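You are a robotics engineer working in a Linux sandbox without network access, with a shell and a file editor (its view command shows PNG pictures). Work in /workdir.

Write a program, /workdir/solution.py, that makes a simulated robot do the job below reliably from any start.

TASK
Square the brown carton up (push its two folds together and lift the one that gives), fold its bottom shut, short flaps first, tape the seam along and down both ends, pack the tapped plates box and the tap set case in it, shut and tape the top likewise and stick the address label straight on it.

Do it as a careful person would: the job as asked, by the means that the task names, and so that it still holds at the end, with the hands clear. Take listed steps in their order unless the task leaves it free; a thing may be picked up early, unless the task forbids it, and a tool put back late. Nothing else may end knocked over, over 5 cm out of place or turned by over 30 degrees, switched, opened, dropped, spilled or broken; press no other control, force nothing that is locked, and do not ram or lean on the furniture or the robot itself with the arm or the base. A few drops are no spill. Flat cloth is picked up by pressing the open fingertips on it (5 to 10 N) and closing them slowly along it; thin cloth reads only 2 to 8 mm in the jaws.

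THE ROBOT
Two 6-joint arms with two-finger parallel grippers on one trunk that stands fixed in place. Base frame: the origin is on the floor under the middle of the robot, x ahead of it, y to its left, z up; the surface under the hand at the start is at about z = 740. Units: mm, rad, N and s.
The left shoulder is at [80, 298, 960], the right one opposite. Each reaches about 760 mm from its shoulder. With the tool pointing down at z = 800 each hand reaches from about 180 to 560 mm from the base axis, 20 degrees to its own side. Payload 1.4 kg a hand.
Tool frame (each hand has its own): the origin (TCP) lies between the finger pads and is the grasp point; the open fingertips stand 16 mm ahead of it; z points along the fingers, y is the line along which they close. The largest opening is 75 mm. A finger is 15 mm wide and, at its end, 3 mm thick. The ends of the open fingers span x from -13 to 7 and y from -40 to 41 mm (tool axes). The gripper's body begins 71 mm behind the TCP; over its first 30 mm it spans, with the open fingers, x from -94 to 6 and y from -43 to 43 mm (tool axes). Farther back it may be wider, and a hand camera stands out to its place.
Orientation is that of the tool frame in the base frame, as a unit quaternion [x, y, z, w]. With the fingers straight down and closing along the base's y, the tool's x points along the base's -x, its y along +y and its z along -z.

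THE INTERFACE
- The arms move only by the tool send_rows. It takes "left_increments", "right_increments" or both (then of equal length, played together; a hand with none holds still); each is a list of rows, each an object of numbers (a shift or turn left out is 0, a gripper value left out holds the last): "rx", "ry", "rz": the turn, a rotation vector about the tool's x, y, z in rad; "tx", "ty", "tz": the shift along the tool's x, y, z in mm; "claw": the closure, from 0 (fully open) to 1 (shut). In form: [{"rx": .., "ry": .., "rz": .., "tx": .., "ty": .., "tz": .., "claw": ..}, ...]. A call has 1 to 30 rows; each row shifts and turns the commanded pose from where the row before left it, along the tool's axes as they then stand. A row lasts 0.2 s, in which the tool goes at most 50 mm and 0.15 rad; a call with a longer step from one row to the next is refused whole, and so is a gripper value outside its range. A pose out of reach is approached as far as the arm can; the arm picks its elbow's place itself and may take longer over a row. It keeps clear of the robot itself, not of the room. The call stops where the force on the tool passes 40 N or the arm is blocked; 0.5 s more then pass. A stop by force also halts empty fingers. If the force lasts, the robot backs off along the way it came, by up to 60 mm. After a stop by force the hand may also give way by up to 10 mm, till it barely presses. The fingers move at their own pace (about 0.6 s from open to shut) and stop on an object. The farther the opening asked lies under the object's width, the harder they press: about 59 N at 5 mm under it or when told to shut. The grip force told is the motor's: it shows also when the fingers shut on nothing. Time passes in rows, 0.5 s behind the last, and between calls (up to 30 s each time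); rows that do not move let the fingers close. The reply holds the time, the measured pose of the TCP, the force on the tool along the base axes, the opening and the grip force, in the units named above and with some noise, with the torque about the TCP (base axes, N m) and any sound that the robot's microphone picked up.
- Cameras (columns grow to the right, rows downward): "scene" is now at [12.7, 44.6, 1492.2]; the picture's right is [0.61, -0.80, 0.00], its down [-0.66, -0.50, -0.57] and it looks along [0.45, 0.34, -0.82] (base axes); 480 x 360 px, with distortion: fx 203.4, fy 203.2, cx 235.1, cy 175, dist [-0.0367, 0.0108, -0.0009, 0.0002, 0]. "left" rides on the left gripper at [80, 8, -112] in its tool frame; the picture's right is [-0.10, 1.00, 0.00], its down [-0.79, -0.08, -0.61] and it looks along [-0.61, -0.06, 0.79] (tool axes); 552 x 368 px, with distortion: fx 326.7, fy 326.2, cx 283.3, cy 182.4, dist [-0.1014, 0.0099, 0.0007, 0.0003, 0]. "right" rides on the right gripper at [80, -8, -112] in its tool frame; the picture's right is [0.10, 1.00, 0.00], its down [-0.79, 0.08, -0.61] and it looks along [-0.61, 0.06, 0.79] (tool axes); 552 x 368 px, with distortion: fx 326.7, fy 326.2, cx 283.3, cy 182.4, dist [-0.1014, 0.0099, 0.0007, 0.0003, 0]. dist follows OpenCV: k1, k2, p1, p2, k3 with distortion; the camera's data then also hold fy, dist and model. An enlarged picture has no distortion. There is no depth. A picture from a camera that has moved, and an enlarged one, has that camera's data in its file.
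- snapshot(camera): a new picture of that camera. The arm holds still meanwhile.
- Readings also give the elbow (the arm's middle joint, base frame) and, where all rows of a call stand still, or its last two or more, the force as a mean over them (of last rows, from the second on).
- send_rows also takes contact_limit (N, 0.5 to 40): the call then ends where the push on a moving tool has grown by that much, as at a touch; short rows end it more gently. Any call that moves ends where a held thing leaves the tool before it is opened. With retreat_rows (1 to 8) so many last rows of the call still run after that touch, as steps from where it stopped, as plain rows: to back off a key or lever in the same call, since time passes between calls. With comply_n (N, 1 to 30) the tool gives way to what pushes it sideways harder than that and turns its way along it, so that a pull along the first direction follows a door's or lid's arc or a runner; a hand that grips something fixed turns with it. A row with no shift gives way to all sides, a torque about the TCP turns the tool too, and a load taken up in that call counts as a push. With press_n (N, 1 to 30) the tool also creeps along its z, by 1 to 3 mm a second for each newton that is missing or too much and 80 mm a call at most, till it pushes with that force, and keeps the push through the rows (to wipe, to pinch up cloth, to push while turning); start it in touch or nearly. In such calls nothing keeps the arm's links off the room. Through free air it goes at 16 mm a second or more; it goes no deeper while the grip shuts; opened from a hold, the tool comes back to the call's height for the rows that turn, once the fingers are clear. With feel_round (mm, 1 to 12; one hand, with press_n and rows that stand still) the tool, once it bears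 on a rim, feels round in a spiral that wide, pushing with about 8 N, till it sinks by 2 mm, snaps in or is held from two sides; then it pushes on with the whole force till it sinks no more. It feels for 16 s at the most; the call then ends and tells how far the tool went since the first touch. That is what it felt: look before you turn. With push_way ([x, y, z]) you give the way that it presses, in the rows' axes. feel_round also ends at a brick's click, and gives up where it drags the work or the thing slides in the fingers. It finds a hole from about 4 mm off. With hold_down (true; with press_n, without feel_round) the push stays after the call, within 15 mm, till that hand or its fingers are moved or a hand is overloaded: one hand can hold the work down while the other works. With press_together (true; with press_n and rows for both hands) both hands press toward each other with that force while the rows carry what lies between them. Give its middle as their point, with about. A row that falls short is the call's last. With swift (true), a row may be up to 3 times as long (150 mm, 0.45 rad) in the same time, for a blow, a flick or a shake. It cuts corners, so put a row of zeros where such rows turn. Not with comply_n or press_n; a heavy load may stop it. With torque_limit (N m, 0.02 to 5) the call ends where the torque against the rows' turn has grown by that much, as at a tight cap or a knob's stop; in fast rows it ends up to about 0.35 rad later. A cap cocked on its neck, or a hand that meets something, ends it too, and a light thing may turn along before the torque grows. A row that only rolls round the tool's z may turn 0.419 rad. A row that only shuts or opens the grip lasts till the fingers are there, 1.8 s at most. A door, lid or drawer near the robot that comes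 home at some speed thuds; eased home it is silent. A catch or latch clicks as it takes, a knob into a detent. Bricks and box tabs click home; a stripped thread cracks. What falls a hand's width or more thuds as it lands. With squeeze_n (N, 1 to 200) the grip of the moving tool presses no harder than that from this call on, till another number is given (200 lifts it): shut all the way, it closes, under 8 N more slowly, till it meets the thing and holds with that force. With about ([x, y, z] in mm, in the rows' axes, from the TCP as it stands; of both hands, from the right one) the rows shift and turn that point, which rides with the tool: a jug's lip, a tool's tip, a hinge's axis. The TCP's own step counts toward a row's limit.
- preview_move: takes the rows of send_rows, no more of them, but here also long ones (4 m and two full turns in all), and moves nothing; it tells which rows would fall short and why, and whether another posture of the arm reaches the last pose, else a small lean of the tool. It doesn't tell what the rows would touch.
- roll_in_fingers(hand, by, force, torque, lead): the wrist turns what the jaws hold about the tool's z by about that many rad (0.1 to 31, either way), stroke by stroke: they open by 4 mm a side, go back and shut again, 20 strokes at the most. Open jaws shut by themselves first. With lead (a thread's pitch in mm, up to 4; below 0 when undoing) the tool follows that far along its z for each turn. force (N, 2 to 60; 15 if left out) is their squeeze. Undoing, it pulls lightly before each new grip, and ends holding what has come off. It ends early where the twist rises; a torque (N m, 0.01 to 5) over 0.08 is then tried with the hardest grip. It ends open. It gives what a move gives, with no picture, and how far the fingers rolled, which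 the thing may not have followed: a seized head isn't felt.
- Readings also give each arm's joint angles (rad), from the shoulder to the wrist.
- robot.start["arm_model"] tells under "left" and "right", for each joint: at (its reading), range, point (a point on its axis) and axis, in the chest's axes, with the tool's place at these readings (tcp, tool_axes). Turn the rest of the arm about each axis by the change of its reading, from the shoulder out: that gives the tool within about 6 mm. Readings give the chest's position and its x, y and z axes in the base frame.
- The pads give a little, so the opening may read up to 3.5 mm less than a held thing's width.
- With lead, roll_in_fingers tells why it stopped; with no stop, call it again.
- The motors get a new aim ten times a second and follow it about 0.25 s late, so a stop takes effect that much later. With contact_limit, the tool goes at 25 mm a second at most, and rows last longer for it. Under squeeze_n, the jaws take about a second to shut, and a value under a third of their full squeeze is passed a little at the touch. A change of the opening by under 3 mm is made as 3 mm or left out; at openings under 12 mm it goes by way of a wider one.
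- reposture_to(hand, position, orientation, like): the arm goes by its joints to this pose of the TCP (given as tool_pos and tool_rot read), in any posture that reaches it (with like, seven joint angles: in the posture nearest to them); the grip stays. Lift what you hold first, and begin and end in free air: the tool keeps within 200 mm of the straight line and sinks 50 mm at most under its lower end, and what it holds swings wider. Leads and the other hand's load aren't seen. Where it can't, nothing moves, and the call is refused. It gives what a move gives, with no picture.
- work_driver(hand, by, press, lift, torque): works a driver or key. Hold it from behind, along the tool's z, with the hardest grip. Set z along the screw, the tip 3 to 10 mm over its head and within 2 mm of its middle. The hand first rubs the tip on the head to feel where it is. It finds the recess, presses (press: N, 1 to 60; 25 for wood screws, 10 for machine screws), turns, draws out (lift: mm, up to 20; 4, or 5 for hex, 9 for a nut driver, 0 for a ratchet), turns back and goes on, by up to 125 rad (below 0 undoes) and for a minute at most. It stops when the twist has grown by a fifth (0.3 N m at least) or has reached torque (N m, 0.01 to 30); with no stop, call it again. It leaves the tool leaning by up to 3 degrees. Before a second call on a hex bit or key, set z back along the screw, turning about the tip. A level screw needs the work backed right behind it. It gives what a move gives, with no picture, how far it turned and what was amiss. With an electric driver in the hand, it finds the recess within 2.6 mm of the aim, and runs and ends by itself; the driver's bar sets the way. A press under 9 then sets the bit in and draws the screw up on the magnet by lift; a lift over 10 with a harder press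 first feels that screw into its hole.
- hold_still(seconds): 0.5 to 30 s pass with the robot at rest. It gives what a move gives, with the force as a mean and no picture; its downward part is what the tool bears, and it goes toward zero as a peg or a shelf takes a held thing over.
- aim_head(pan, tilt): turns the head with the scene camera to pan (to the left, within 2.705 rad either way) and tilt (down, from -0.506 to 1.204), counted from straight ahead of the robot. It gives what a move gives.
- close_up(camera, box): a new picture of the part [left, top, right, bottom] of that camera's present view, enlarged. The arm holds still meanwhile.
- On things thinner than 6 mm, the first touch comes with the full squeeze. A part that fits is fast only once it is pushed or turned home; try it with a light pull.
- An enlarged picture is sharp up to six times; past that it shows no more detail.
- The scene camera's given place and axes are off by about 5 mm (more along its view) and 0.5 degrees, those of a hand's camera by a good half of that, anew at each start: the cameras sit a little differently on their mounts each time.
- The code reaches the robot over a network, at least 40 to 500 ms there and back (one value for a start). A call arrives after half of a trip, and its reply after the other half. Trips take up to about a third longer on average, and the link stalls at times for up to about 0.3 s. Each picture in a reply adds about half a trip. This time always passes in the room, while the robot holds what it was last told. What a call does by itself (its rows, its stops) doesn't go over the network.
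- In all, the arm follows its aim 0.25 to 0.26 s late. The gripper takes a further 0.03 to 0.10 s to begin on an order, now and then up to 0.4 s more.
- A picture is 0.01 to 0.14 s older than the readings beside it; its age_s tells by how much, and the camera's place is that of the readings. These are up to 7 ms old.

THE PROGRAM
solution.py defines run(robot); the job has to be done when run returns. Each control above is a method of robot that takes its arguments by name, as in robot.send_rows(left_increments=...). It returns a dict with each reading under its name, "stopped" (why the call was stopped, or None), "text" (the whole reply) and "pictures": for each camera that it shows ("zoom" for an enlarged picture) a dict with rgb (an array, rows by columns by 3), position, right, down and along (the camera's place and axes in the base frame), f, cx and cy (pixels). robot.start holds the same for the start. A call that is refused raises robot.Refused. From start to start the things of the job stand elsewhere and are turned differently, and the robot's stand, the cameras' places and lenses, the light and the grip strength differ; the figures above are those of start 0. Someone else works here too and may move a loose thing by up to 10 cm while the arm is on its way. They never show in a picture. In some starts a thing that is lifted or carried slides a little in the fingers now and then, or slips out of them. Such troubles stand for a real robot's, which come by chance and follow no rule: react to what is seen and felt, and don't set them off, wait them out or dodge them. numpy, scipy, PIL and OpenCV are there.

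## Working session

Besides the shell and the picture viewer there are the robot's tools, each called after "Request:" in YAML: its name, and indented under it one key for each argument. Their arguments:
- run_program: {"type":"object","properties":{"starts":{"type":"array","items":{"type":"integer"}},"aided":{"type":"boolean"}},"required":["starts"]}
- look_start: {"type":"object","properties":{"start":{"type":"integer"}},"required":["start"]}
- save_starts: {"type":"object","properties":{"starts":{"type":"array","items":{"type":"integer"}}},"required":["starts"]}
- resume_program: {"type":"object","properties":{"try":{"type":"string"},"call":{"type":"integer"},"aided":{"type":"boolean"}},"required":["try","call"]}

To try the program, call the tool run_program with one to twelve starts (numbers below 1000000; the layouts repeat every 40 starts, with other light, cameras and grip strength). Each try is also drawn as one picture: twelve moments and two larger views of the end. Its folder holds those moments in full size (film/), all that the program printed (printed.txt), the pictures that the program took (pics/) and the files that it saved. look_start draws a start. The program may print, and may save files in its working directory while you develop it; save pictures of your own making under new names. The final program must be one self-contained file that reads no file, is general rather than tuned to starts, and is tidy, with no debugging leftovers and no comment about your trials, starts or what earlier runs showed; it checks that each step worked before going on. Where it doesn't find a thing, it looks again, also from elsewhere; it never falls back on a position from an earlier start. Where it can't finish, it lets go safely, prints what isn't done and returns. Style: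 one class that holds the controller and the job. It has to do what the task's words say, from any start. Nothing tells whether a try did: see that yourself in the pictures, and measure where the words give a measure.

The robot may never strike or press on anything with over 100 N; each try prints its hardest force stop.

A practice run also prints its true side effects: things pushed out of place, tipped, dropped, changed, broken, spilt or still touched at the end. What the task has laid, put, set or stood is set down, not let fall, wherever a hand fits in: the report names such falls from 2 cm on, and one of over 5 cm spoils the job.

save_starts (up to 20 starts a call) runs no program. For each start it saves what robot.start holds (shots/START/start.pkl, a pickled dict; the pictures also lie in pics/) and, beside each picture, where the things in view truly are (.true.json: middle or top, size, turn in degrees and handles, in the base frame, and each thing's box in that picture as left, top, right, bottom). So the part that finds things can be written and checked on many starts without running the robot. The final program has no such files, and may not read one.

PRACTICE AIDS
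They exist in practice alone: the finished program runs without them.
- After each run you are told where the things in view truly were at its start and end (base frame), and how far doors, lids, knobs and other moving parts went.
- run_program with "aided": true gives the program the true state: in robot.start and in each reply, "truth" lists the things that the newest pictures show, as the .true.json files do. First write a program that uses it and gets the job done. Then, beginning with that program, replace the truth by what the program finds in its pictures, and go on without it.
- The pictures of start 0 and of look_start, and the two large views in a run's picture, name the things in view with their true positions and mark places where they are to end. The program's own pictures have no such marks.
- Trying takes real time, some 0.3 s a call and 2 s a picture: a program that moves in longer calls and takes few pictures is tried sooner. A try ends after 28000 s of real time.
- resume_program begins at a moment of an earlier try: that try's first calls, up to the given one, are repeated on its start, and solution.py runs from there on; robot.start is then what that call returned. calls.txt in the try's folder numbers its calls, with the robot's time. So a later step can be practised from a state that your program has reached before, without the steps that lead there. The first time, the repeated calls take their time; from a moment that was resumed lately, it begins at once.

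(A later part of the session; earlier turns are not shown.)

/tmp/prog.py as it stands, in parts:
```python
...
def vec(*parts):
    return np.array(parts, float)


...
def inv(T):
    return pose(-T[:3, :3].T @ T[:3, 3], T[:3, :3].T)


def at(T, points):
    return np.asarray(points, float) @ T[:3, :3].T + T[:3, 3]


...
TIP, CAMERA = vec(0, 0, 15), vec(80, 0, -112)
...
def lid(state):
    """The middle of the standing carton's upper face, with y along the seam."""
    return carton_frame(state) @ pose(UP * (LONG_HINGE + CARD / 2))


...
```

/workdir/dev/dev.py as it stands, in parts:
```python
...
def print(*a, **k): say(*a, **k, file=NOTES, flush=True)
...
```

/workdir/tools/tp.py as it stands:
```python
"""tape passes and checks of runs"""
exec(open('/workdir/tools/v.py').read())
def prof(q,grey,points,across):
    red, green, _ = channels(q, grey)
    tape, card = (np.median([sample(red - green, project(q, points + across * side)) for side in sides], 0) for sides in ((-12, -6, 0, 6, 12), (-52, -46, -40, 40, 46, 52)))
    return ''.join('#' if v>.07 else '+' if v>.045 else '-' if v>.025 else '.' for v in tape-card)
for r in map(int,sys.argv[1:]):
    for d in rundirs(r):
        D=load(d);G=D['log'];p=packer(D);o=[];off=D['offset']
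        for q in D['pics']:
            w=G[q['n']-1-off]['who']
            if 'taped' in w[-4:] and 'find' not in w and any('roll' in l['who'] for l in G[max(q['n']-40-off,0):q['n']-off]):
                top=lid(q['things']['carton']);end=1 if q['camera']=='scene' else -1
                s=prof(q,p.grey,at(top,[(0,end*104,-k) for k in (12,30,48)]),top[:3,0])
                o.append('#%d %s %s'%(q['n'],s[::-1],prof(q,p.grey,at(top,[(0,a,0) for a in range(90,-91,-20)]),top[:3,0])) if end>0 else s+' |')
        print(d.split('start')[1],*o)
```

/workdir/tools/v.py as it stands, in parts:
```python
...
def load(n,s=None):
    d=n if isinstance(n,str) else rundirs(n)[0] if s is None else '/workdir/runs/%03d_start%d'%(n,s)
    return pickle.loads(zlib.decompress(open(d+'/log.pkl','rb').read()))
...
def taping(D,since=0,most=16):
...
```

Request:
run_program:
  starts: [47,48,49,50,52,53,54,55]
  aided: true

```text
start 47: the program ran to its end; ended at 1244 s after 633 calls; force stops 0; side effects: none; picture: runs/084_start47/film.png
truly, at the start (base frame, mm): brown carton middle [401.0, -75.0, 742.0], turned -66.0 degrees; tapped plates box middle [383.0, 286.0, 762.0], turned -43.0 degrees; brown carton inside top [365.0, -91.0, 813.0], turned -66.0 degrees; tap set case middle [412.0, 140.0, 754.0], turned 93.0 degrees; address label middle [622.0, 166.0, 815.0], turned -92.0 degrees; brown carton left bottom flap middle [318.0, -79.0, 748.0], turned to 0.0 degrees (shut 90.0, open 0.0); brown carton front bottom flap middle [327.0, -108.0, 742.0], turned to 0.0 degrees (shut 90.0, open 0.0); brown carton left wall middle [389.0, -47.0, 748.0], turned to 2.0 degrees (shut 90.0, open 0.0); brown carton back bottom flap middle [384.0, -236.0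, 751.0], turned to 0.0 degrees (shut 90.0, open 0.0); brown carton back wall middle [458.0, -202.0, 751.0], turned to 178.0 degrees (shut 90.0, open 0.0); brown carton left top flap middle [459.0, -15.0, 748.0], turned to 0.0 degrees (shut 90.0, open 0.0); brown carton front top flap middle [475.0, -41.0, 742.0], turned to 0.0 degrees (shut 90.0, open 0.0); brown carton back top flap middle [533.0, -169.0, 751.0], turned to 0.0 degrees (shut 90.0, open 0.0); label feeder middle [648.0, 165.0, 777.0], turned -92.0 degrees; leaflet middle [719.0, -126.0, 873.0], turned -92.0 degrees; red tape gun middle [489.0, -437.0, 769.0], turned 10.0 degrees
truly, at the end (base frame, mm): brown carton middle [454.0, 18.0, 787.0], turned -36.0 degrees; tapped plates box middle [376.0, -53.0, 769.0], turned -36.0 degrees; address label middle [428.0, -18.0, 835.0], turned -126.0 degrees
truly, parts that move: brown carton left bottom flap turns from 90 (shut) to 0 (open) degrees: 0 at the start, -1.6 to 101.3 on the way, 89.7 at the end; brown carton front bottom flap turns from 90 (shut) to 0 (open) degrees: 0 at the start, 0 to 90.4 on the way, 90 at the end; brown carton left wall turns from 90 (shut) to 0 (open) degrees: 2 at the start, 2 to 135 on the way, 88.1 at the end; brown carton back bottom flap turns from 90 (shut) to 0 (open) degrees: 0 at the start, 0 to 90.4 on the way, 90 at the end; brown carton back wall turns from 90 (shut) to 0 (open) degrees: 178 at the start, 45 to 178 on the way, 91.9 at the end; brown carton left top flap turns from 90 (shut) to 0 (open) degrees: 0 at the start, -0.3 to 98.2 on the way, 90 at the end; brown carton front top flap turns from 90 (shut) to 0 (open) degrees: 0 at the start, -0.9 to 90.4 on the way, 90.3 at the end; brown carton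 back top flap turns from 90 (shut) to 0 (open) degrees: 0 at the start, -0.7 to 90.4 on the way, 90.2 at the end
DONE []

start 48: the program ran to its end; ended at 1331 s after 625 calls; force stops 0; side effects: none; picture: runs/084_start48/film.png
truly, at the start (base frame, mm): brown carton middle [465.0, -12.0, 742.0], turned -78.0 degrees; tapped plates box middle [410.0, 183.0, 762.0], turned -92.0 degrees; brown carton inside top [426.0, -20.0, 813.0], turned -78.0 degrees; tap set case middle [519.0, 269.0, 754.0], turned 76.0 degrees; address label middle [623.0, 200.0, 815.0], turned -76.0 degrees; brown carton back bottom flap middle [414.0, -166.0, 751.0], turned to 0.0 degrees (shut 90.0, open 0.0); brown carton front bottom flap middle [385.0, -29.0, 742.0], turned to 0.0 degrees (shut 90.0, open 0.0); brown carton left bottom flap middle [383.0, 1.0, 748.0], turned to 0.0 degrees (shut 90.0, open 0.0); brown carton back wall middle [494.0, -149.0, 751.0], turned to 178.0 degrees (shut 90.0, open 0.0); brown carton left wall middle [459.0, 17.0, 748.0], turned to 2.0 degrees (shut 90.0, open 0.0); brown carton left top flap middle [534.0, 33.0, 748.0], turned to 0.0 degrees (shut 90.0, open 0.0); brown carton back top flap middle [573.0, -132.0, 751.0], turned to 0.0 degrees (shut 90.0, open 0.0); brown carton front top flap middle [544.0, 5.0, 742.0], turned to 0.0 degrees (shut 90.0, open 0.0); label feeder middle [648.0, 206.0, 777.0], turned -76.0 degrees; red tape gun middle [481.0, -416.0, 769.0], turned 7.0 degrees; leaflet middle [729.0, -120.0, 873.0], turned -90.0 degrees
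truly, at the end (base frame, mm): brown carton middle [465.0, 11.0, 787.0], turned -38.0 degrees; tapped plates box middle [387.0, -58.0, 769.0], turned -37.0 degrees; address label middle [438.0, -25.0, 835.0], turned -128.0 degrees
truly, parts that move: brown carton back bottom flap turns from 90 (shut) to 0 (open) degrees: 0 at the start, 0 to 90.4 on the way, 90 at the end; brown carton front bottom flap turns from 90 (shut) to 0 (open) degrees: 0 at the start, 0 to 90.4 on the way, 90 at the end; brown carton left bottom flap turns from 90 (shut) to 0 (open) degrees: 0 at the start, -1.3 to 102.1 on the way, 89.6 at the end; brown carton back wall turns from 90 (shut) to 0 (open) degrees: 178 at the start, 45 to 178 on the way, 92 at the end; brown carton left wall turns from 90 (shut) to 0 (open) degrees: 2 at the start, 2 to 135 on the way, 88 at the end; brown carton left top flap turns from 90 (shut) to 0 (open) degrees: 0 at the start, -1.8 to 100.4 on the way, 90 at the end; brown carton back top flap turns from 90 (shut) to 0 (open) degrees: 0 at the start, -0.9 to 90.4 on the way, 90.3 at the end; brown carton front top flap turns from 90 (shut) to 0 (open) degrees: 0 at the start, -2.1 to 90.4 on the way, 90.3 at the end
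DONE []

start 49: the program ran to its end; ended at 1008 s after 562 calls; force stops 0; side effects: none; picture: runs/084_start49/film.png
truly, at the start (base frame, mm): brown carton middle [415.0, -1.0, 742.0], turned -78.0 degrees; tapped plates box middle [341.0, 169.0, 762.0], turned -154.0 degrees; brown carton inside top [376.0, -9.0, 813.0], turned -78.0 degrees; tap set case middle [483.0, 289.0, 754.0], turned 62.0 degrees; address label middle [600.0, 253.0, 815.0], turned -74.0 degrees; brown carton left bottom flap middle [333.0, 12.0, 748.0], turned to 0.0 degrees (shut 90.0, open 0.0); brown carton front bottom flap middle [335.0, -18.0, 742.0], turned to 0.0 degrees (shut 90.0, open 0.0); brown carton back bottom flap middle [365.0, -155.0, 751.0], turned to 0.0 degrees (shut 90.0, open 0.0); brown carton left wall middle [408.0, 29.0, 748.0], turned to 2.0 degrees (shut 90.0, open 0.0); brown carton back wall middle [445.0, -138.0, 751.0], turned to 178.0 degrees (shut 90.0, open 0.0); brown carton left top flap middle [484.0, 45.0, 748.0], turned to 0.0 degrees (shut 90.0, open 0.0); brown carton front top flap middle [494.0, 16.0, 742.0], turned to 0.0 degrees (shut 90.0, open 0.0); label feeder middle [625.0, 261.0, 777.0], turned -74.0 degrees; brown carton back top flap middle [524.0, -120.0, 751.0], turned to 0.0 degrees (shut 90.0, open 0.0); thick washer middle [103.0, 501.0, 774.0], turned 0.0 degrees; knurled thumb nut middle [103.0, 558.0, 773.0], turned 0.0 degrees
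truly, at the end (base frame, mm): brown carton middle [443.0, 32.0, 787.0], turned -36.0 degrees; tapped plates box middle [358.0, 380.0, 762.0], turned 180.0 degrees; brown carton inside top [402.0, -26.0, 748.0], turned -36.0 degrees; tap set case middle [346.0, 588.0, 754.0], turned -173.0 degrees; address label middle [600.0, 253.0, 815.0], turned -74.0 degrees
truly, parts that move: brown carton left bottom flap turns from 90 (shut) to 0 (open) degrees: 0 at the start, -1.6 to 100.4 on the way, 89.9 at the end; brown carton front bottom flap turns from 90 (shut) to 0 (open) degrees: 0 at the start, 0 to 90.4 on the way, 90.2 at the end; brown carton back bottom flap turns from 90 (shut) to 0 (open) degrees: 0 at the start, 0 to 90.4 on the way, 90.2 at the end; brown carton left wall turns from 90 (shut) to 0 (open) degrees: 2 at the start, 2 to 135 on the way, 87.3 at the end; brown carton back wall turns from 90 (shut) to 0 (open) degrees: 178 at the start, 45 to 178 on the way, 92.7 at the end; brown carton left top flap turns from 90 (shut) to 0 (open) degrees: 0 at the start, 0 to 4.9 on the way, 1.4 at the end; brown carton front top flap turns from 90 (shut) to 0 (open) degrees: 0 at the start, -1.3 to 10.7 on the way, 0.9 at the end; brown carton back top flap turns from 90 (shut) to 0 (open) degrees: 0 at the start, -2.1 to 2.8 on the way, 0.4 at the end
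FAILED pack the tap set case ['10#419 stopped in row 26 (left hand): the held thing', '10#445 the tap set case is not to be seen', '10#471 the tap set case is not to be seen', '10#497 the tap set case is not to be seen', '10#523 the tap set case is not to be seen', '10#549 the tap set case is not to be seen']

start 50: the program ran to its end; ended at 1246 s after 650 calls; force stops 0; side effects: none; picture: runs/084_start50/film.png
truly, at the start (base frame, mm): brown carton middle [462.0, -60.0, 742.0], turned -90.0 degrees; tapped plates box middle [397.0, 123.0, 762.0], turned -177.0 degrees; brown carton inside top [422.0, -60.0, 813.0], turned -90.0 degrees; tap set case middle [545.0, 78.0, 754.0], turned 6.0 degrees; address label middle [622.0, 190.0, 815.0], turned -90.0 degrees; brown carton back bottom flap middle [381.0, -200.0, 751.0], turned to 0.0 degrees (shut 90.0, open 0.0); brown carton front bottom flap middle [381.0, -60.0, 742.0], turned to 0.0 degrees (shut 90.0, open 0.0); brown carton left bottom flap middle [385.0, -30.0, 748.0], turned to 0.0 degrees (shut 90.0, open 0.0); brown carton back wall middle [462.0, -200.0, 751.0], turned to 178.0 degrees (shut 90.0, open 0.0); brown carton left wall middle [462.0, -30.0, 748.0], turned to 2.0 degrees (shut 90.0, open 0.0); brown carton back top flap middle [543.0, -200.0, 751.0], turned to 0.0 degrees (shut 90.0, open 0.0); brown carton front top flap middle [543.0, -60.0, 742.0], turned to 0.0 degrees (shut 90.0, open 0.0); brown carton left top flap middle [539.0, -30.0, 748.0], turned to 0.0 degrees (shut 90.0, open 0.0); thick washer middle [213.0, 451.0, 774.0], turned 0.0 degrees; label feeder middle [648.0, 190.0, 777.0], turned -90.0 degrees; red tape gun middle [501.0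, -426.0, 769.0], turned 10.0 degrees
truly, at the end (base frame, mm): brown carton middle [440.0, 14.0, 787.0], turned -37.0 degrees; tapped plates box middle [359.0, -53.0, 769.0], turned 141.0 degrees; address label middle [411.0, -21.0, 835.0], turned -127.0 degrees
truly, parts that move: brown carton back bottom flap turns from 90 (shut) to 0 (open) degrees: 0 at the start, 0 to 90.4 on the way, 90 at the end; brown carton front bottom flap turns from 90 (shut) to 0 (open) degrees: 0 at the start, 0 to 90.4 on the way, 90 at the end; brown carton left bottom flap turns from 90 (shut) to 0 (open) degrees: 0 at the start, -1 to 103 on the way, 89.7 at the end; brown carton back wall turns from 90 (shut) to 0 (open) degrees: 178 at the start, 45 to 178 on the way, 92.7 at the end; brown carton left wall turns from 90 (shut) to 0 (open) degrees: 2 at the start, 2 to 135 on the way, 87.3 at the end; brown carton back top flap turns from 90 (shut) to 0 (open) degrees: 0 at the start, -0.8 to 90.4 on the way, 90.2 at the end; brown carton front top flap turns from 90 (shut) to 0 (open) degrees: 0 at the start, -1.5 to 90.4 on the way, 90.3 at the end; brown carton left top flap turns from 90 (shut) to 0 (open) degrees: 0 at the start, -1.1 to 98.5 on the way, 90 at the end
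DONE []

start 52: the program ran to its end; ended at 1479 s after 659 calls; force stops 0; side effects: none; picture: runs/084_start52/film.png
truly, at the start (base frame, mm): brown carton middle [456.0, -53.0, 742.0], turned -97.0 degrees; tapped plates box middle [302.0, 198.0, 762.0], turned 4.0 degrees; brown carton inside top [416.0, -48.0, 813.0], turned -97.0 degrees; tap set case middle [518.0, 185.0, 754.0], turned -92.0 degrees; address label middle [650.0, 175.0, 815.0], turned -86.0 degrees; thick washer middle [213.0, 451.0, 774.0], turned 0.0 degrees; knurled thumb nut middle [213.0, 508.0, 773.0], turned 0.0 degrees; brown carton back bottom flap middle [358.0, -182.0, 751.0], turned to 0.0 degrees (shut 90.0, open 0.0); brown carton front bottom flap middle [375.0, -43.0, 742.0], turned to 0.0 degrees (shut 90.0, open 0.0); brown carton left bottom flap middle [382.0, -14.0, 748.0], turned to 0.0 degrees (shut 90.0, open 0.0); drill bush middle [213.0, 565.0, 759.0], turned 0.0 degrees; jig parts board middle [183.0, 565.0, 759.0], turned 0.0 degrees; brown carton back wall middle [439.0, -192.0, 751.0], turned to 178.0 degrees (shut 90.0, open 0.0); brown carton left wall middle [459.0, -23.0, 748.0], turned to 2.0 degrees (shut 90.0, open 0.0); brown carton back top flap middle [520.0, -201.0, 751.0], turned to 0.0 degrees (shut 90.0, open 0.0); brown carton front top flap middle [537.0, -63.0, 742.0], turned to 0.0 degrees (shut 90.0, open 0.0)
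truly, at the end (base frame, mm): brown carton middle [454.0, 10.0, 787.0], turned -37.0 degrees; tapped plates box middle [379.0, -56.0, 769.0], turned -39.0 degrees; address label middle [427.0, -21.0, 835.0], turned -127.0 degrees
truly, parts that move: brown carton back bottom flap turns from 90 (shut) to 0 (open) degrees: 0 at the start, -0.3 to 90.4 on the way, 90 at the end; brown carton front bottom flap turns from 90 (shut) to 0 (open) degrees: 0 at the start, 0 to 90.4 on the way, 90 at the end; brown carton left bottom flap turns from 90 (shut) to 0 (open) degrees: 0 at the start, -1.5 to 101.7 on the way, 89.7 at the end; brown carton back wall turns from 90 (shut) to 0 (open) degrees: 178 at the start, 45 to 178 on the way, 92.3 at the end; brown carton left wall turns from 90 (shut) to 0 (open) degrees: 2 at the start, 2 to 135 on the way, 87.7 at the end; brown carton back top flap turns from 90 (shut) to 0 (open) degrees: 0 at the start, -2.4 to 90.5 on the way, 90.3 at the end; brown carton front top flap turns from 90 (shut) to 0 (open) degrees: 0 at the start, -1.1 to 90.4 on the way, 90.3 at the end; brown carton left top flap turns from 90 (shut) to 0 (open) degrees: 0 at the start, -0.1 to 99 on the way, 90 at the end
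DONE []

start 53: the program ran to its end; ended at 1410 s after 648 calls; force stops 0; side effects: none; picture: runs/084_start53/film.png
truly, at the start (base frame, mm): brown carton middle [425.0, -72.0, 742.0], turned -85.0 degrees; tapped plates box middle [343.0, 181.0, 762.0], turned 148.0 degrees; brown carton inside top [385.0, -76.0, 813.0], turned -85.0 degrees; tap set case middle [448.0, 189.0, 754.0], turned -93.0 degrees; address label middle [546.0, 237.0, 815.0], turned -91.0 degrees; knurled thumb nut middle [213.0, 508.0, 773.0], turned 0.0 degrees; brown carton left bottom flap middle [345.0, -49.0, 748.0], turned to 0.0 degrees (shut 90.0, open 0.0); brown carton front bottom flap middle [344.0, -80.0, 742.0], turned to 0.0 degrees (shut 90.0, open 0.0); thick washer middle [213.0, 451.0, 774.0], turned 0.0 degrees; brown carton left wall middle [422.0, -42.0, 748.0], turned to 2.0 degrees (shut 90.0, open 0.0); jig parts board middle [183.0, 565.0, 759.0], turned 0.0 degrees; brown carton back bottom flap middle [356.0, -219.0, 751.0], turned to 0.0 degrees (shut 90.0, open 0.0); brown carton back wall middle [437.0, -212.0, 751.0], turned to 178.0 degrees (shut 90.0, open 0.0); brown carton left top flap middle [499.0, -35.0, 748.0], turned to 0.0 degrees (shut 90.0, open 0.0); brown carton front top flap middle [506.0, -65.0, 742.0], turned to 0.0 degrees (shut 90.0, open 0.0); brown carton back top flap middle [518.0, -204.0, 751.0], turned to 0.0 degrees (shut 90.0, open 0.0)
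truly, at the end (base frame, mm): brown carton middle [454.0, 2.0, 787.0], turned -35.0 degrees; tapped plates box middle [380.0, -67.0, 769.0], turned 144.0 degrees; address label middle [429.0, -33.0, 835.0], turned -124.0 degrees
truly, parts that move: brown carton left bottom flap turns from 90 (shut) to 0 (open) degrees: 0 at the start, -1.6 to 101.2 on the way, 89.6 at the end; brown carton front bottom flap turns from 90 (shut) to 0 (open) degrees: 0 at the start, 0 to 90.4 on the way, 90 at the end; brown carton left wall turns from 90 (shut) to 0 (open) degrees: 2 at the start, 2 to 135 on the way, 88.9 at the end; brown carton back bottom flap turns from 90 (shut) to 0 (open) degrees: 0 at the start, 0 to 90.4 on the way, 90 at the end; brown carton back wall turns from 90 (shut) to 0 (open) degrees: 178 at the start, 45 to 178 on the way, 91.1 at the end; brown carton left top flap turns from 90 (shut) to 0 (open) degrees: 0 at the start, -0.6 to 100.3 on the way, 90 at the end; brown carton front top flap turns from 90 (shut) to 0 (open) degrees: 0 at the start, -0.3 to 90.4 on the way, 90.3 at the end; brown carton back top flap turns from 90 (shut) to 0 (open) degrees: 0 at the start, -2.4 to 90.4 on the way, 90.2 at the end
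DONE []

start 54: the program ran to its end; ended at 1380 s after 625 calls; force stops 0; side effects: none; picture: runs/084_start54/film.png
truly, at the start (base frame, mm): brown carton middle [462.0, -60.0, 742.0], turned -90.0 degrees; tapped plates box middle [384.0, 226.0, 762.0], turned 10.0 degrees; brown carton inside top [422.0, -60.0, 813.0], turned -90.0 degrees; tap set case middle [507.0, 114.0, 754.0], turned 71.0 degrees; address label middle [622.0, 190.0, 815.0], turned -90.0 degrees; brown carton front bottom flap middle [381.0, -60.0, 742.0], turned to 0.0 degrees (shut 90.0, open 0.0); brown carton left bottom flap middle [385.0, -30.0, 748.0], turned to 0.0 degrees (shut 90.0, open 0.0); brown carton back bottom flap middle [381.0, -200.0, 751.0], turned to 0.0 degrees (shut 90.0, open 0.0); brown carton left wall middle [462.0, -30.0, 748.0], turned to 2.0 degrees (shut 90.0, open 0.0); brown carton back wall middle [462.0, -200.0, 751.0], turned to 178.0 degrees (shut 90.0, open 0.0); brown carton left top flap middle [539.0, -30.0, 748.0], turned to 0.0 degrees (shut 90.0, open 0.0); brown carton front top flap middle [543.0, -60.0, 742.0], turned to 0.0 degrees (shut 90.0, open 0.0); brown carton back top flap middle [543.0, -200.0, 751.0], turned to 0.0 degrees (shut 90.0, open 0.0); label feeder middle [648.0, 190.0, 777.0], turned -90.0 degrees; red tape gun middle [501.0, -426.0, 769.0], turned 10.0 degrees; leaflet middle [741.0, -130.0, 873.0], turned -90.0 degrees
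truly, at the end (base frame, mm): brown carton middle [450.0, 20.0, 787.0], turned -33.0 degrees; tapped plates box middle [378.0, -56.0, 769.0], turned -30.0 degrees; address label middle [425.0, -18.0, 835.0], turned -122.0 degrees
truly, parts that move: brown carton front bottom flap turns from 90 (shut) to 0 (open) degrees: 0 at the start, 0 to 90.4 on the way, 90 at the end; brown carton left bottom flap turns from 90 (shut) to 0 (open) degrees: 0 at the start, -1.8 to 99.8 on the way, 89.7 at the end; brown carton back bottom flap turns from 90 (shut) to 0 (open) degrees: 0 at the start, 0 to 90.4 on the way, 90 at the end; brown carton left wall turns from 90 (shut) to 0 (open) degrees: 2 at the start, 2 to 135 on the way, 88.5 at the end; brown carton back wall turns from 90 (shut) to 0 (open) degrees: 178 at the start, 45 to 178 on the way, 91.5 at the end; brown carton left top flap turns from 90 (shut) to 0 (open) degrees: 0 at the start, -0.9 to 98.7 on the way, 89.9 at the end; brown carton front top flap turns from 90 (shut) to 0 (open) degrees: 0 at the start, -0.1 to 90.4 on the way, 90.3 at the end; brown carton back top flap turns from 90 (shut) to 0 (open) degrees: 0 at the start, -1.7 to 90.4 on the way, 90.2 at the end
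DONE []

start 55: the program ran to its end; ended at 1319 s after 685 calls; force stops 6, the hardest at 54 N; side effects: none; picture: runs/084_start55/film.png
truly, at the start (base frame, mm): brown carton middle [490.0, -61.0, 742.0], turned -82.0 degrees; tapped plates box middle [375.0, 272.0, 762.0], turned 103.0 degrees; brown carton inside top [451.0, -67.0, 813.0], turned -82.0 degrees; tap set case middle [520.0, 301.0, 754.0], turned -92.0 degrees; address label middle [681.0, 175.0, 815.0], turned -97.0 degrees; brown carton left bottom flap middle [409.0, -42.0, 748.0], turned to 0.0 degrees (shut 90.0, open 0.0); brown carton front bottom flap middle [410.0, -73.0, 742.0], turned to 0.0 degrees (shut 90.0, open 0.0); brown carton back bottom flap middle [430.0, -211.0, 751.0], turned to 0.0 degrees (shut 90.0, open 0.0); brown carton left wall middle [486.0, -31.0, 748.0], turned to 2.0 degrees (shut 90.0, open 0.0); brown carton back wall middle [511.0, -199.0, 751.0], turned to 178.0 degrees (shut 90.0, open 0.0); brown carton left top flap middle [562.0, -20.0, 748.0], turned to 0.0 degrees (shut 90.0, open 0.0); brown carton front top flap middle [571.0, -49.0, 742.0], turned to 0.0 degrees (shut 90.0, open 0.0); label feeder middle [707.0, 172.0, 777.0], turned -97.0 degrees; brown carton back top flap middle [591.0, -187.0, 751.0], turned to 0.0 degrees (shut 90.0, open 0.0); jig parts board middle [183.0, 565.0, 759.0], turned 0.0 degrees; drill bush middle [153.0, 565.0, 759.0], turned 0.0 degrees
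truly, at the end (base frame, mm): brown carton middle [449.0, 23.0, 787.0], turned -31.0 degrees; tapped plates box middle [383.0, -52.0, 769.0], turned -32.0 degrees; address label middle [681.0, 175.0, 815.0], turned -97.0 degrees
truly, parts that move: brown carton left bottom flap turns from 90 (shut) to 0 (open) degrees: 0 at the start, -1.3 to 100.8 on the way, 89.7 at the end; brown carton front bottom flap turns from 90 (shut) to 0 (open) degrees: 0 at the start, 0 to 90.5 on the way, 90 at the end; brown carton back bottom flap turns from 90 (shut) to 0 (open) degrees: 0 at the start, 0 to 90.4 on the way, 90 at the end; brown carton left wall turns from 90 (shut) to 0 (open) degrees: 2 at the start, 2 to 135 on the way, 87.3 at the end; brown carton back wall turns from 90 (shut) to 0 (open) degrees: 178 at the start, 45 to 178 on the way, 92.7 at the end; brown carton left top flap turns from 90 (shut) to 0 (open) degrees: 0 at the start, -0.3 to 99 on the way, 90 at the end; brown carton front top flap turns from 90 (shut) to 0 (open) degrees: 0 at the start, -1.2 to 90.4 on the way, 90.3 at the end; brown carton back top flap turns from 90 (shut) to 0 (open) degrees: 0 at the start, -1 to 90.5 on the way, 90.4 at the end
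FAILED tape the top ['14#549 stopped in row 4 (left hand): the force on th', '14#573 stopped in row 12 (left hand): the force on t', '14#597 stopped in row 12 (left hand): the force on t', '14#621 stopped in row 12 (left hand): the force on t', '14#645 stopped in row 12 (left hand): the force on t', '14#669 stopped in row 12 (left hand): the force on t']
```

```bash
cd /workdir; cat runs/084_start55/notes.txt 2>/dev/null | tail -30 || true; ls runs/084_start55; cat tools/v.py; cat dev/dev.py
```

```text
key 4 #230 [412.  -33.5 856. ] yaw 58 tilt 90 wall []  STALE 
key 5 #251 [417. -30. 856.] yaw 59 tilt 90 wall [89.2] [1, 0, -1, 92] 
key 6 #289 [417. -35. 856.] yaw 60 tilt 90 wall [87.3] [52, 53, 89, 92] 
key 7 #351 [416.  -37.5 856. ] yaw 60 tilt 90 wall [87.3] [90, 90, 90, 92] 
key 8 #393 [435.    3.5 787. ] yaw 0 tilt 90 wall []  STALE 
key 9 #403 [417.5 -31.  787. ] yaw 57 tilt 90 wall []  STALE 
key 10 #419 [417.5 -31.  787. ] yaw 57 tilt 90 wall []  STALE 
key 11 #435 [418. -31. 787.] yaw 57 tilt 90 wall []  STALE 
key 12 #455 [416. -31. 787.] yaw 56 tilt 90 wall [87.3] [1, 1, 0, 96] 
key 13 #492 [418. -34. 787.] yaw 55 tilt 90 wall [87.3] [52, 52, 89, 96] 
  #549 ['run_tape', 'push_on', 'move'] stopped in row 4 (left hand): the force on the tool passed its limit at 43 N (the readings are from after the  []
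  #549 tape:1600 run_tape:1559 push_on:911 move:902 play:890 [418.  -34.5 787. ] yaw 56 tilt 90 wall [87.3] [90, 90, 91, 96]
Trouble: stopped in row 4 (left hand): the force on the tool passed its limit at 43 N (the readings are from after the stop); the commanded pose is now the measured one
  #573 ['tape', 'run_tape', 'move'] stopped in row 12 (left hand): the force on the tool passed its limit at 48 N (the readings are from after the []
  #573 tape:1600 run_tape:1558 move:902 play:890 [417.5 -35.5 787. ] yaw 56 tilt 90 wall [87.3] [90, 90, 90, 96]
Trouble: stopped in row 12 (left hand): the force on the tool passed its limit at 48 N (the readings are from after the stop); the commanded pose is now the measured one
  #597 ['tape', 'run_tape', 'move'] stopped in row 12 (left hand): the force on the tool passed its limit at 47 N (the readings are from after the []
  #597 tape:1600 run_tape:1558 move:902 play:890 [417.5 -35.5 787. ] yaw 56 tilt 90 wall [87.3] [90, 90, 90, 96]
Trouble: stopped in row 12 (left hand): the force on the tool passed its limit at 47 N (the readings are from after the stop); the commanded pose is now the measured one
  #621 ['tape', 'run_tape', 'move'] stopped in row 12 (left hand): the force on the tool passed its limit at 49 N (the readings are from after the []
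  #621 tape:1600 run_tape:1558 move:902 play:890 [416.5 -36.5 787. ] yaw 57 tilt 90 wall [87.3] [90, 90, 90, 96]
Trouble: stopped in row 12 (left hand): the force on the tool passed its limit at 49 N (the readings are from after the stop); the commanded pose is now the measured one
  #645 ['tape', 'run_tape', 'move'] stopped in row 12 (left hand): the force on the tool passed its limit at 54 N (the readings are from after the []
  #645 tape:1600 run_tape:1558 move:902 play:890 [416.  -37.5 787. ] yaw 57 tilt 90 wall [87.3] [90, 90, 90, 96]
Trouble: stopped in row 12 (left hand): the force on the tool passed its limit at 54 N (the readings are from after the stop); the commanded pose is now the measured one
  #669 ['tape', 'run_tape', 'move'] stopped in row 12 (left hand): the force on the tool passed its limit at 48 N (the readings are from after the []
  #669 tape:1600 run_tape:1558 move:902 play:890 [415.5 -38.5 787. ] yaw 58 tilt 90 wall [87.3] [90, 90, 90, 96]
Trouble: stopped in row 12 (left hand): the force on the tool passed its limit at 48 N (the readings are from after the stop); the commanded pose is now the measured one
key 14 #680 [414.5 -40.  787. ] yaw 59 tilt 90 wall [87.3] [90, 90, 90, 96] 
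calls 685 pics 189 cpu 78
calls.txt
film
film.png
log.pkl
notes.txt
pics
printed.txt
solution.py
import sys,json,pickle,glob,os,zlib,time
exec(compile(''.join(open(f).read() for f in sorted(glob.glob('/workdir/prog/*.py'))),'/tmp/prog.py','exec'))
open('/tmp/prog.py','w').write(''.join(open(f).read() for f in sorted(glob.glob('/workdir/prog/*.py'))))
np.set_printoptions(precision=1,suppress=True,linewidth=200)
def rundirs(n): return sorted(glob.glob('/workdir/runs/%03d_*'%n),key=lambda d:int(d.split('start')[1]))
def load(n,s=None):
    d=n if isinstance(n,str) else rundirs(n)[0] if s is None else '/workdir/runs/%03d_start%d'%(n,s)
    return pickle.loads(zlib.decompress(open(d+'/log.pkl','rb').read()))
def tile(ims,cols,out='/workdir/view/a.png',scale=1):
    ims=[i['rgb'] if isinstance(i,dict) else i for i in ims]
    ims=[np.uint8(i*255) if i.dtype==bool else np.uint8(np.clip(i,0,255)) for i in ims]
    H=max(i.shape[0] for i in ims);W=max(i.shape[1] for i in ims)
    M=np.zeros((((len(ims)+cols-1)//cols)*H,cols*W,3),np.uint8)
    for k,i in enumerate(ims): M[k//cols*H:k//cols*H+i.shape[0],k%cols*W:k%cols*W+i.shape[1]]=i if i.ndim==3 else i[...,None]
    cv2.imwrite(out,cv2.resize(M[:,:,::-1],None,fx=scale,fy=scale,interpolation=cv2.INTER_AREA if scale<1 else cv2.INTER_CUBIC))
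def draw(p,solid,im=None,col=(0,255,255),hid=True):
    im=p['rgb'].copy() if im is None else im
    if hid: cv2.drawContours(im,cv2.findContours(np.uint8(p['hidden']),cv2.RETR_LIST,cv2.CHAIN_APPROX_NONE)[0],-1,(255,0,255),1)
    for c in (corners(solid) if solid else []): cv2.polylines(im,[cv2.convexHull(np.int32(np.clip(project(p,c),-9999,9999)*16))],True,col,1,cv2.LINE_AA,4)
    return im
def packer(D,key='end'):
    n,state,readings=D['saved'][key];p=Packer(type('S',(),{'start':readings}));p.__dict__.update(pickle.loads(state));return p
def layout(s):
    T={}
    for f in glob.glob('/workdir/shots/%d/pics/*.true.json'%s):
        for t in json.load(open(f))['things']: T[t['name'].replace('brown carton ','')]=t
    return T
def rect(p,F,hx,hy,s=3,grid=10):
    U,V=np.meshgrid(np.arange(-hx,hx,1/s),np.arange(hy,-hy,-1/s));uv=project(p,at(F,np.stack([U,V,0*U],-1))).astype(np.float32)
    im=cv2.remap(p['rgb'],uv[...,0],uv[...,1],cv2.INTER_CUBIC)
    if grid:
        g=im.copy();g[(hy%grid)*s::grid*s]=g[:,(hx%grid)*s::grid*s]=(0,255,255);g[hy*s]=g[:,hx*s]=(255,0,0);im=cv2.addWeighted(im,.7,g,.3,0)
    return im
def spots(P,cols=4,scale=.6):
    ims=[]
    for q in P:
        im=draw(q,None)
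        for name,state,fit,*_ in q.get('spots',[]): draw(q,shape(name,state),im);cv2.putText(im,'%s %.2f'%(q['n'],fit),(5,25),0,.8,(255,0,0),2)
        ims.append(im)
    tile(ims,cols,scale=scale)
def trace(D,who,hands=(L,R),F=np.eye(4),most=14,skip=0):
    n=0
    for i,l in enumerate(D['log']):
        if who in l['who'] and l['control'] in('send_rows','hold_still'):
            n+=1
            if n<=skip: continue
            if n>most+skip: break
            print(i+1+D['offset'],l['who'][-1],*['%s %s d%s F%s o%.0f'%(h[0],at(inv(F)@l['tool'][h],TIP),(at(l['aim'][h],TIP)-at(l['tool'][h],TIP))@F[:3,:3],(vec(*l[h+'_wrist_force'])@F[:3,:3]).round(),l[h+'_opening']) for h in hands])
def tc(l):
    T={t['name'].replace('brown carton ',''):t for t in l.get('truth') or []}
    w=[abs(T[k]['now']-180*(k[0]=='b')) for k in ('left wall','right wall','back wall') if k in T]
    for a,b in (('left wall','right wall'),('brown carton','back wall')):
        if a in T and b in T: return '%s y%s t%s w%s'%(np.add(T[a]['centre'],T[b]['centre'])/2,'brown carton' in T and wrapped(T['brown carton']['yaw']+90,180),T.get('brown carton',{}).get('tilt'),np.round(w[:1],1))
    return 'w%s'%w[:1]
def trace(D,who,hands=(L,R),F=np.eye(4),most=14,skip=0,since=0):
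    n=0
    for i,l in enumerate(D['log']):
        if who in l['who'] and l['control'] in('send_rows','hold_still') and i+1+D['offset']>=since:
            n+=1
            if n<=skip: continue
            if n>most+skip: break
            I=lambda v:str(np.round(v).astype(int).tolist()).replace(', ',' ')
            print(i+1+D['offset'],l['who'][-1],*['%s%s d%s F%s o%.0f'%(h[0],I(at(inv(F)@l['tool'][h],TIP)),I((at(l['aim'][h],TIP)-at(l['tool'][h],TIP))@F[:3,:3]),I(vec(*l[h+'_wrist_force'])@F[:3,:3]),l[h+'_opening']) for h in hands],tc(l))
def taping(D,since=0,most=16):
    n=0;st=None
    for i,l in enumerate(D['log']):
        k=i+1+D['offset']
        if k<since or 'roll' not in l['who']: continue
        if st is None: st=[q for q in D['pics'] if q['n']<k][-1]['things']['carton'];F=lid(st);print(st[:3])
        G=l['tool'][R]@inv(TAPING_GRIP);A=l['aim'][R]@inv(TAPING_GRIP);I=lambda v:str(np.round(v).astype(int).tolist()).replace(', ',' ')
        T={t['name']:t for t in l.get('truth') or []};g=T.get('red tape gun')
        print(k,'roller',I(at(inv(F),G[:3,3])),'d',I((A-G)[:3,3]@F[:3,:3]),'F',I(vec(*l['right_wrist_force'])@F[:3,:3]),'handle err',g and I((g['handles'][0]-at(G,(-235,33,0)))@F[:3,:3]),l.get('heard') or '',tc(l)[:22])
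        n+=1
        if n>=most: break
def lifting(D,most=12):
    for n in [i+1+D['offset'] for i,l in enumerate(D['log']) if 'lift_fold' in l['who'] and 'lift_fold' not in D['log'][i-1]['who']]:
        st=[q for q in D['pics'] if q['n']<n][-1]['things']['carton'];F=on_table(st);o=[]
        for l in D['log'][n-2-D['offset']:][:most+2]:
            if o and 'lift_fold' not in l['who']: break
            o.append('z%.1f F%.0f %s'%(at(inv(F)@l['tool'][R],TIP)[2],norm(vec(*l['right_wrist_force'])),tc(l).split(' ')[-1]))
        print(n,' | '.join(o))


import base64, pickle, time, traceback, zlib
np.set_printoptions(precision=1, suppress=True, linewidth=200)
VERBOSE, ENDS = 0, []
say, NOTES = print, open('notes.txt', 'w')
def print(*a, **k): say(*a, **k, file=NOTES, flush=True)
KEEP = {}
LOG, TRUTH, SAVED, PICS = [], {}, {}, []


def note_truth(reply):
    for t in reply.get('truth') or []:
        TRUTH[t['name'].replace('brown carton ', '')] = dict(t, n=len(LOG))


class Dev(Packer):
    def call(self, control, **arguments):
        reply = super().call(control, **arguments)
        who = [f.name for f in traceback.extract_stack() if f.name not in ('call', 'play', 'run', '<module>')][-5:]
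        LOG.append(dict({k: v for k, v in reply.items() if k != 'pictures'}, control=control, who=who,
                        tool={h: self.tool(h) for h in SIDE}, aim={h: self.aim(h) for h in SIDE}))
        note_truth(reply)
        if control in ('send_rows', 'hold_still'):
            extra = [l for l in reply['text'].split('\n') if not l.startswith(('time_s', 'left_', 'right_', 'chest', 'head p', 'stop', 'heard: rip', 'heard: snap')) and 'joints allow' not in l]
            if extra or reply['stopped']:
                print('  #%d' % (len(LOG) + OFFSET), who[-3:], (reply['stopped'] or '')[:110], [e[:150] for e in extra])
        return reply

    def picture(self, camera, box=None):
        p = super().picture(camera, box)
        PICS.append(dict(p, camera=camera, n=len(LOG) + OFFSET, things={k: v.copy() for k, v in self.things.items()}, read={h: self.read_pose(h) for h in SIDE}, tool={h: self.tool(h) for h in SIDE}, truth=dict(TRUTH)))
        return p

    def spot(self, name, picture, middle, span, freedom=()):
        state, fit = super().spot(name, picture, middle, span, freedom)
        for q in PICS[::-1]:
            if q['rgb'] is picture['rgb']:
                q.setdefault('spots', []).append((name, state.copy(), fit, middle.copy(), span, freedom));break
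        self.last_spot = state, fit
        return state, fit

    def still_there(self, name, camera='scene'):
        before = self.things[name]
        ok = super().still_there(name, camera)
        d = (self.last_spot[0] - before)[:3]
        if VERBOSE or not ok or norm(d) > 5 or self.last_spot[1] < .85: print('  there?', name[:6], camera, ok, d, '%.2f' % self.last_spot[1], 'pic', len(PICS) - 1)
        return ok

    def checkpoint(self, key):
        SAVED[key] = (len(LOG) + OFFSET, pickle.dumps(dict({k: v for k, v in self.__dict__.items() if k not in ('robot', 'readings')}, truth={k: dict(v, n=-1) for k, v in TRUTH.items()})),
                      {k: v for k, v in self.readings.items() if k not in ('pictures', 'truth', 'arm_model')})


def tflaps(end):
    return [round(TRUTH.get(k + ' ' + end + ' flap', {}).get('now', -99)) for k in ('front', 'back', 'left', 'right')]


def tcarton():
    try:
        fresh = lambda k: TRUTH.get(k, {}).get('n') == len(LOG)
        a, b = ('left wall', 'right wall') if fresh('left wall') and fresh('right wall') else ('brown carton', 'back wall')
        wall = [abs(TRUTH[k]['now'] - 180 * (k[0] == 'b')) for k in ('left wall', 'right wall', 'back wall') if fresh(k)]
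        c = TRUTH['brown carton']
        return '%s yaw %.0f tilt %.0f wall %s %s%s' % (np.add(TRUTH[a]['centre'], TRUTH[b]['centre']) / 2, wrapped(c['yaw'] + 90, 180), c['tilt'], wall[:1], ' '.join(str(tflaps(e)) for e in ENDS), ' STALE' * (not (fresh(a) and fresh(b))))
    except KeyError:
        return ''


def run(robot):
    p = Dev.__new__(Dev)
    if RESUME:
        state, readings = pickle.loads(zlib.decompress(base64.b64decode(RESUME)))
        p.__init__(type('Start', (), {'start': {**readings, **robot.start}}))
        p.__dict__.update(pickle.loads(state), robot=robot)
    else:
        p.__init__(robot)
    if RESUME and p.pan is None: p.pan = 0
    if RESUME and p.drawings is None:
        p.drawings = np.zeros((0, 4))
    TRUTH.update(p.__dict__.pop('truth', {}))
    note_truth(robot.start)
    t0 = time.process_time()
    try:
        experiment(p)
    except Exception as e:
        say(*['%s:%d' % (f.name, f.lineno) for f in traceback.extract_tb(e.__traceback__)[1:]], repr(e)[:300])
    finally:
        p.checkpoint('end')
        try:
            blind(p)
        except Exception:
            pass
        print('calls', len(LOG), 'pics', len(PICS), 'cpu %.0f' % (time.process_time() - t0))
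        open('log.pkl', 'wb').write(zlib.compress(pickle.dumps(dict(log=LOG, saved=SAVED, pics=PICS, offset=OFFSET)), 1))


def tstate(name):
    T = TRUTH
    try:
        if name == 'carton':
            a, b = (vec(*T[k]['centre']) for k in ('brown carton', 'back wall'))
            return vec(*((a + b) / 2)[:2], T['brown carton']['yaw'] + 90)
        if name == 'gun':
            g = T['red tape gun']
            return vec(*(g['handles'][0] + rz(g['yaw']) @ vec(131, 24, 0))[:2], g['yaw'])
        t = T['address label' if name == 'label' else name]
        return vec(*t['centre'][:2], t['yaw'] + 90 * (name == 'label'))
    except KeyError:
        return np.full(3, np.nan)


def errors(p):
    for name in list(p.things)[1:]:
        e = p.things[name][:3] - tstate(name)
        print(name[:6], np.r_[e[:2], wrapped(e[2], 180)], end=' ')
    print()


def blind(p):
    p.picture('scene', [120, 90, 400, 300])
    for h in SIDE:
        if h not in p.held and 1 < p.opening(h) < 5: p.grip(h, 40)
        p.travel(h, fk(h, vec(0.75 * SIDE[h], -0.3, 1.2, -0.3, 0, 0)))
    p.call('aim_head', pan=0, tilt=-0.5); p.picture('scene')


def tlabel():
    t = TRUTH.get('address label')
    return t and '%s yaw %s tilt %s z %s%s' % (t['centre'], t['yaw'], t['tilt'], t['foot_top_z'], ' STALE' * (t['n'] != len(LOG)))


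def troll():
    """Angle of the carton's axis (top to bottom) over the level, from whichever parts are in view."""
    fresh = lambda k: TRUTH.get(k, {}).get('n') == len(LOG)
    for w in ('back', 'left', 'right', 'front'):
        ks = [k for k in (w + ' bottom flap', w + ' wall', w + ' top flap') if fresh(k) and ('wall' in k or abs(TRUTH[k]['now']) < 8)]
        if len(ks) > 1:
            d = np.subtract(TRUTH[ks[0]]['centre'], TRUTH[ks[-1]]['centre'])
            return 'roll %.0f' % bearing((-d[0], d[2]))
```

View /workdir/runs/084_start55/film.png

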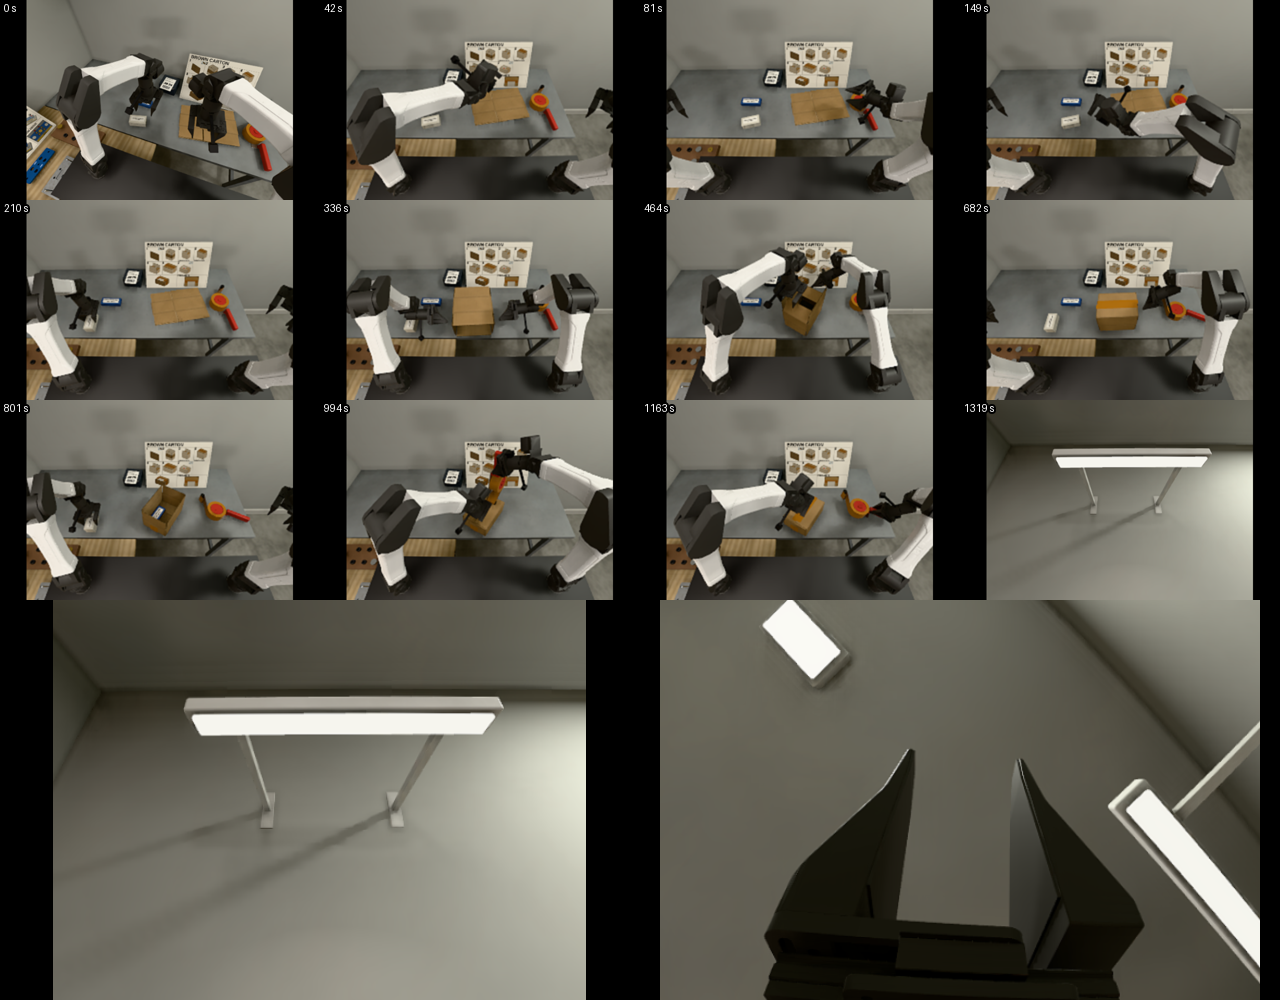

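```bash
cd /workdir && cat > /tmp/a.py <<'E'
exec(open('tools/v.py').read())
for s in (55,47,48,50,52,53,54):
    D=load(84,s)
    print('start',s)
    for i,l in enumerate(D['log']):
        k=i+1
        if l['control']=='send_rows' and l['who'][-2:]==['push_on','move'] and 'run_tape' in l['who'] or (l['control']=='send_rows' and l['stopped']):
            st=[q for q in D['pics'] if q['n']<k][-1]['things']['carton'];F=lid(st)
            I=lambda v:str(np.round(v).astype(int).tolist()).replace(', ',' ')
            o=[]
            for m in (D['log'][i-1],l):
                o.append('%s d%s F%s'%(I(at(inv(F)@m['tool'][L],TIP)),I((at(m['aim'][L],TIP)-at(m['tool'][L],TIP))@F[:3,:3]),I(vec(*m['left_wrist_force'])@F[:3,:3])))
            print(k,st[:3],st[5],*o)
D=load(84,55)
taping(D,492,22)
E
python3 /tmp/a.py; python3 tools/tp.py 84 2>&1 | tail -40
```

```text
start 55
316 [411.2 -40.7  59.5] 53.0 [2 60 -2] d[-2 -5 67] F[1 3 22] [1 59 -2] d[6 27 -20] F[1 5 23]
507 [409.2 -38.9  55.2] 53.0 [4 63 -4] d[-4 -8 69] F[0 4 24] [2 62 -3] d[3 28 -19] F[2 6 25]
549 [409.3 -39.   55.3] 53.0 [6 79 -6] d[-6 -24 71] F[3 9 33] [4 75 2] d[1 14 -23] F[2 5 14]
47 #386 ### ########## ### | #581 ### ########## ### |
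48 #367 ### ########## ### | #569 ### ########## ### |
49 #357 ### ########## ### |
50 #405 ### ########## ### | #598 ### ########## ### |
52 #368 ### ####....## #410 ### ########## ### | #601 ### ########## ### |
53 #404 ### ########## ### | #596 ### ########## ### |
54 #376 ### ########## ### | #573 ### ########## ### |
55 #349 ### ########## ### | #539 #+. .######### #564 #+. .#########Traceback (most recent call last):
  File "/tmp/a.py", line 12, in <module>
    o.append('%s d%s F%s'%(I(at(inv(F)@m['tool'][L],TIP)),I((at(m['aim'][L],TIP)-at(m['tool'][L],TIP))@F[:3,:3]),I(vec(*m['left_wrist_force'])@F[:3,:3])))
                                                                                                                        ~^^^^^^^^^^^^^^^^^^^^
KeyError: 'left_wrist_force'
```

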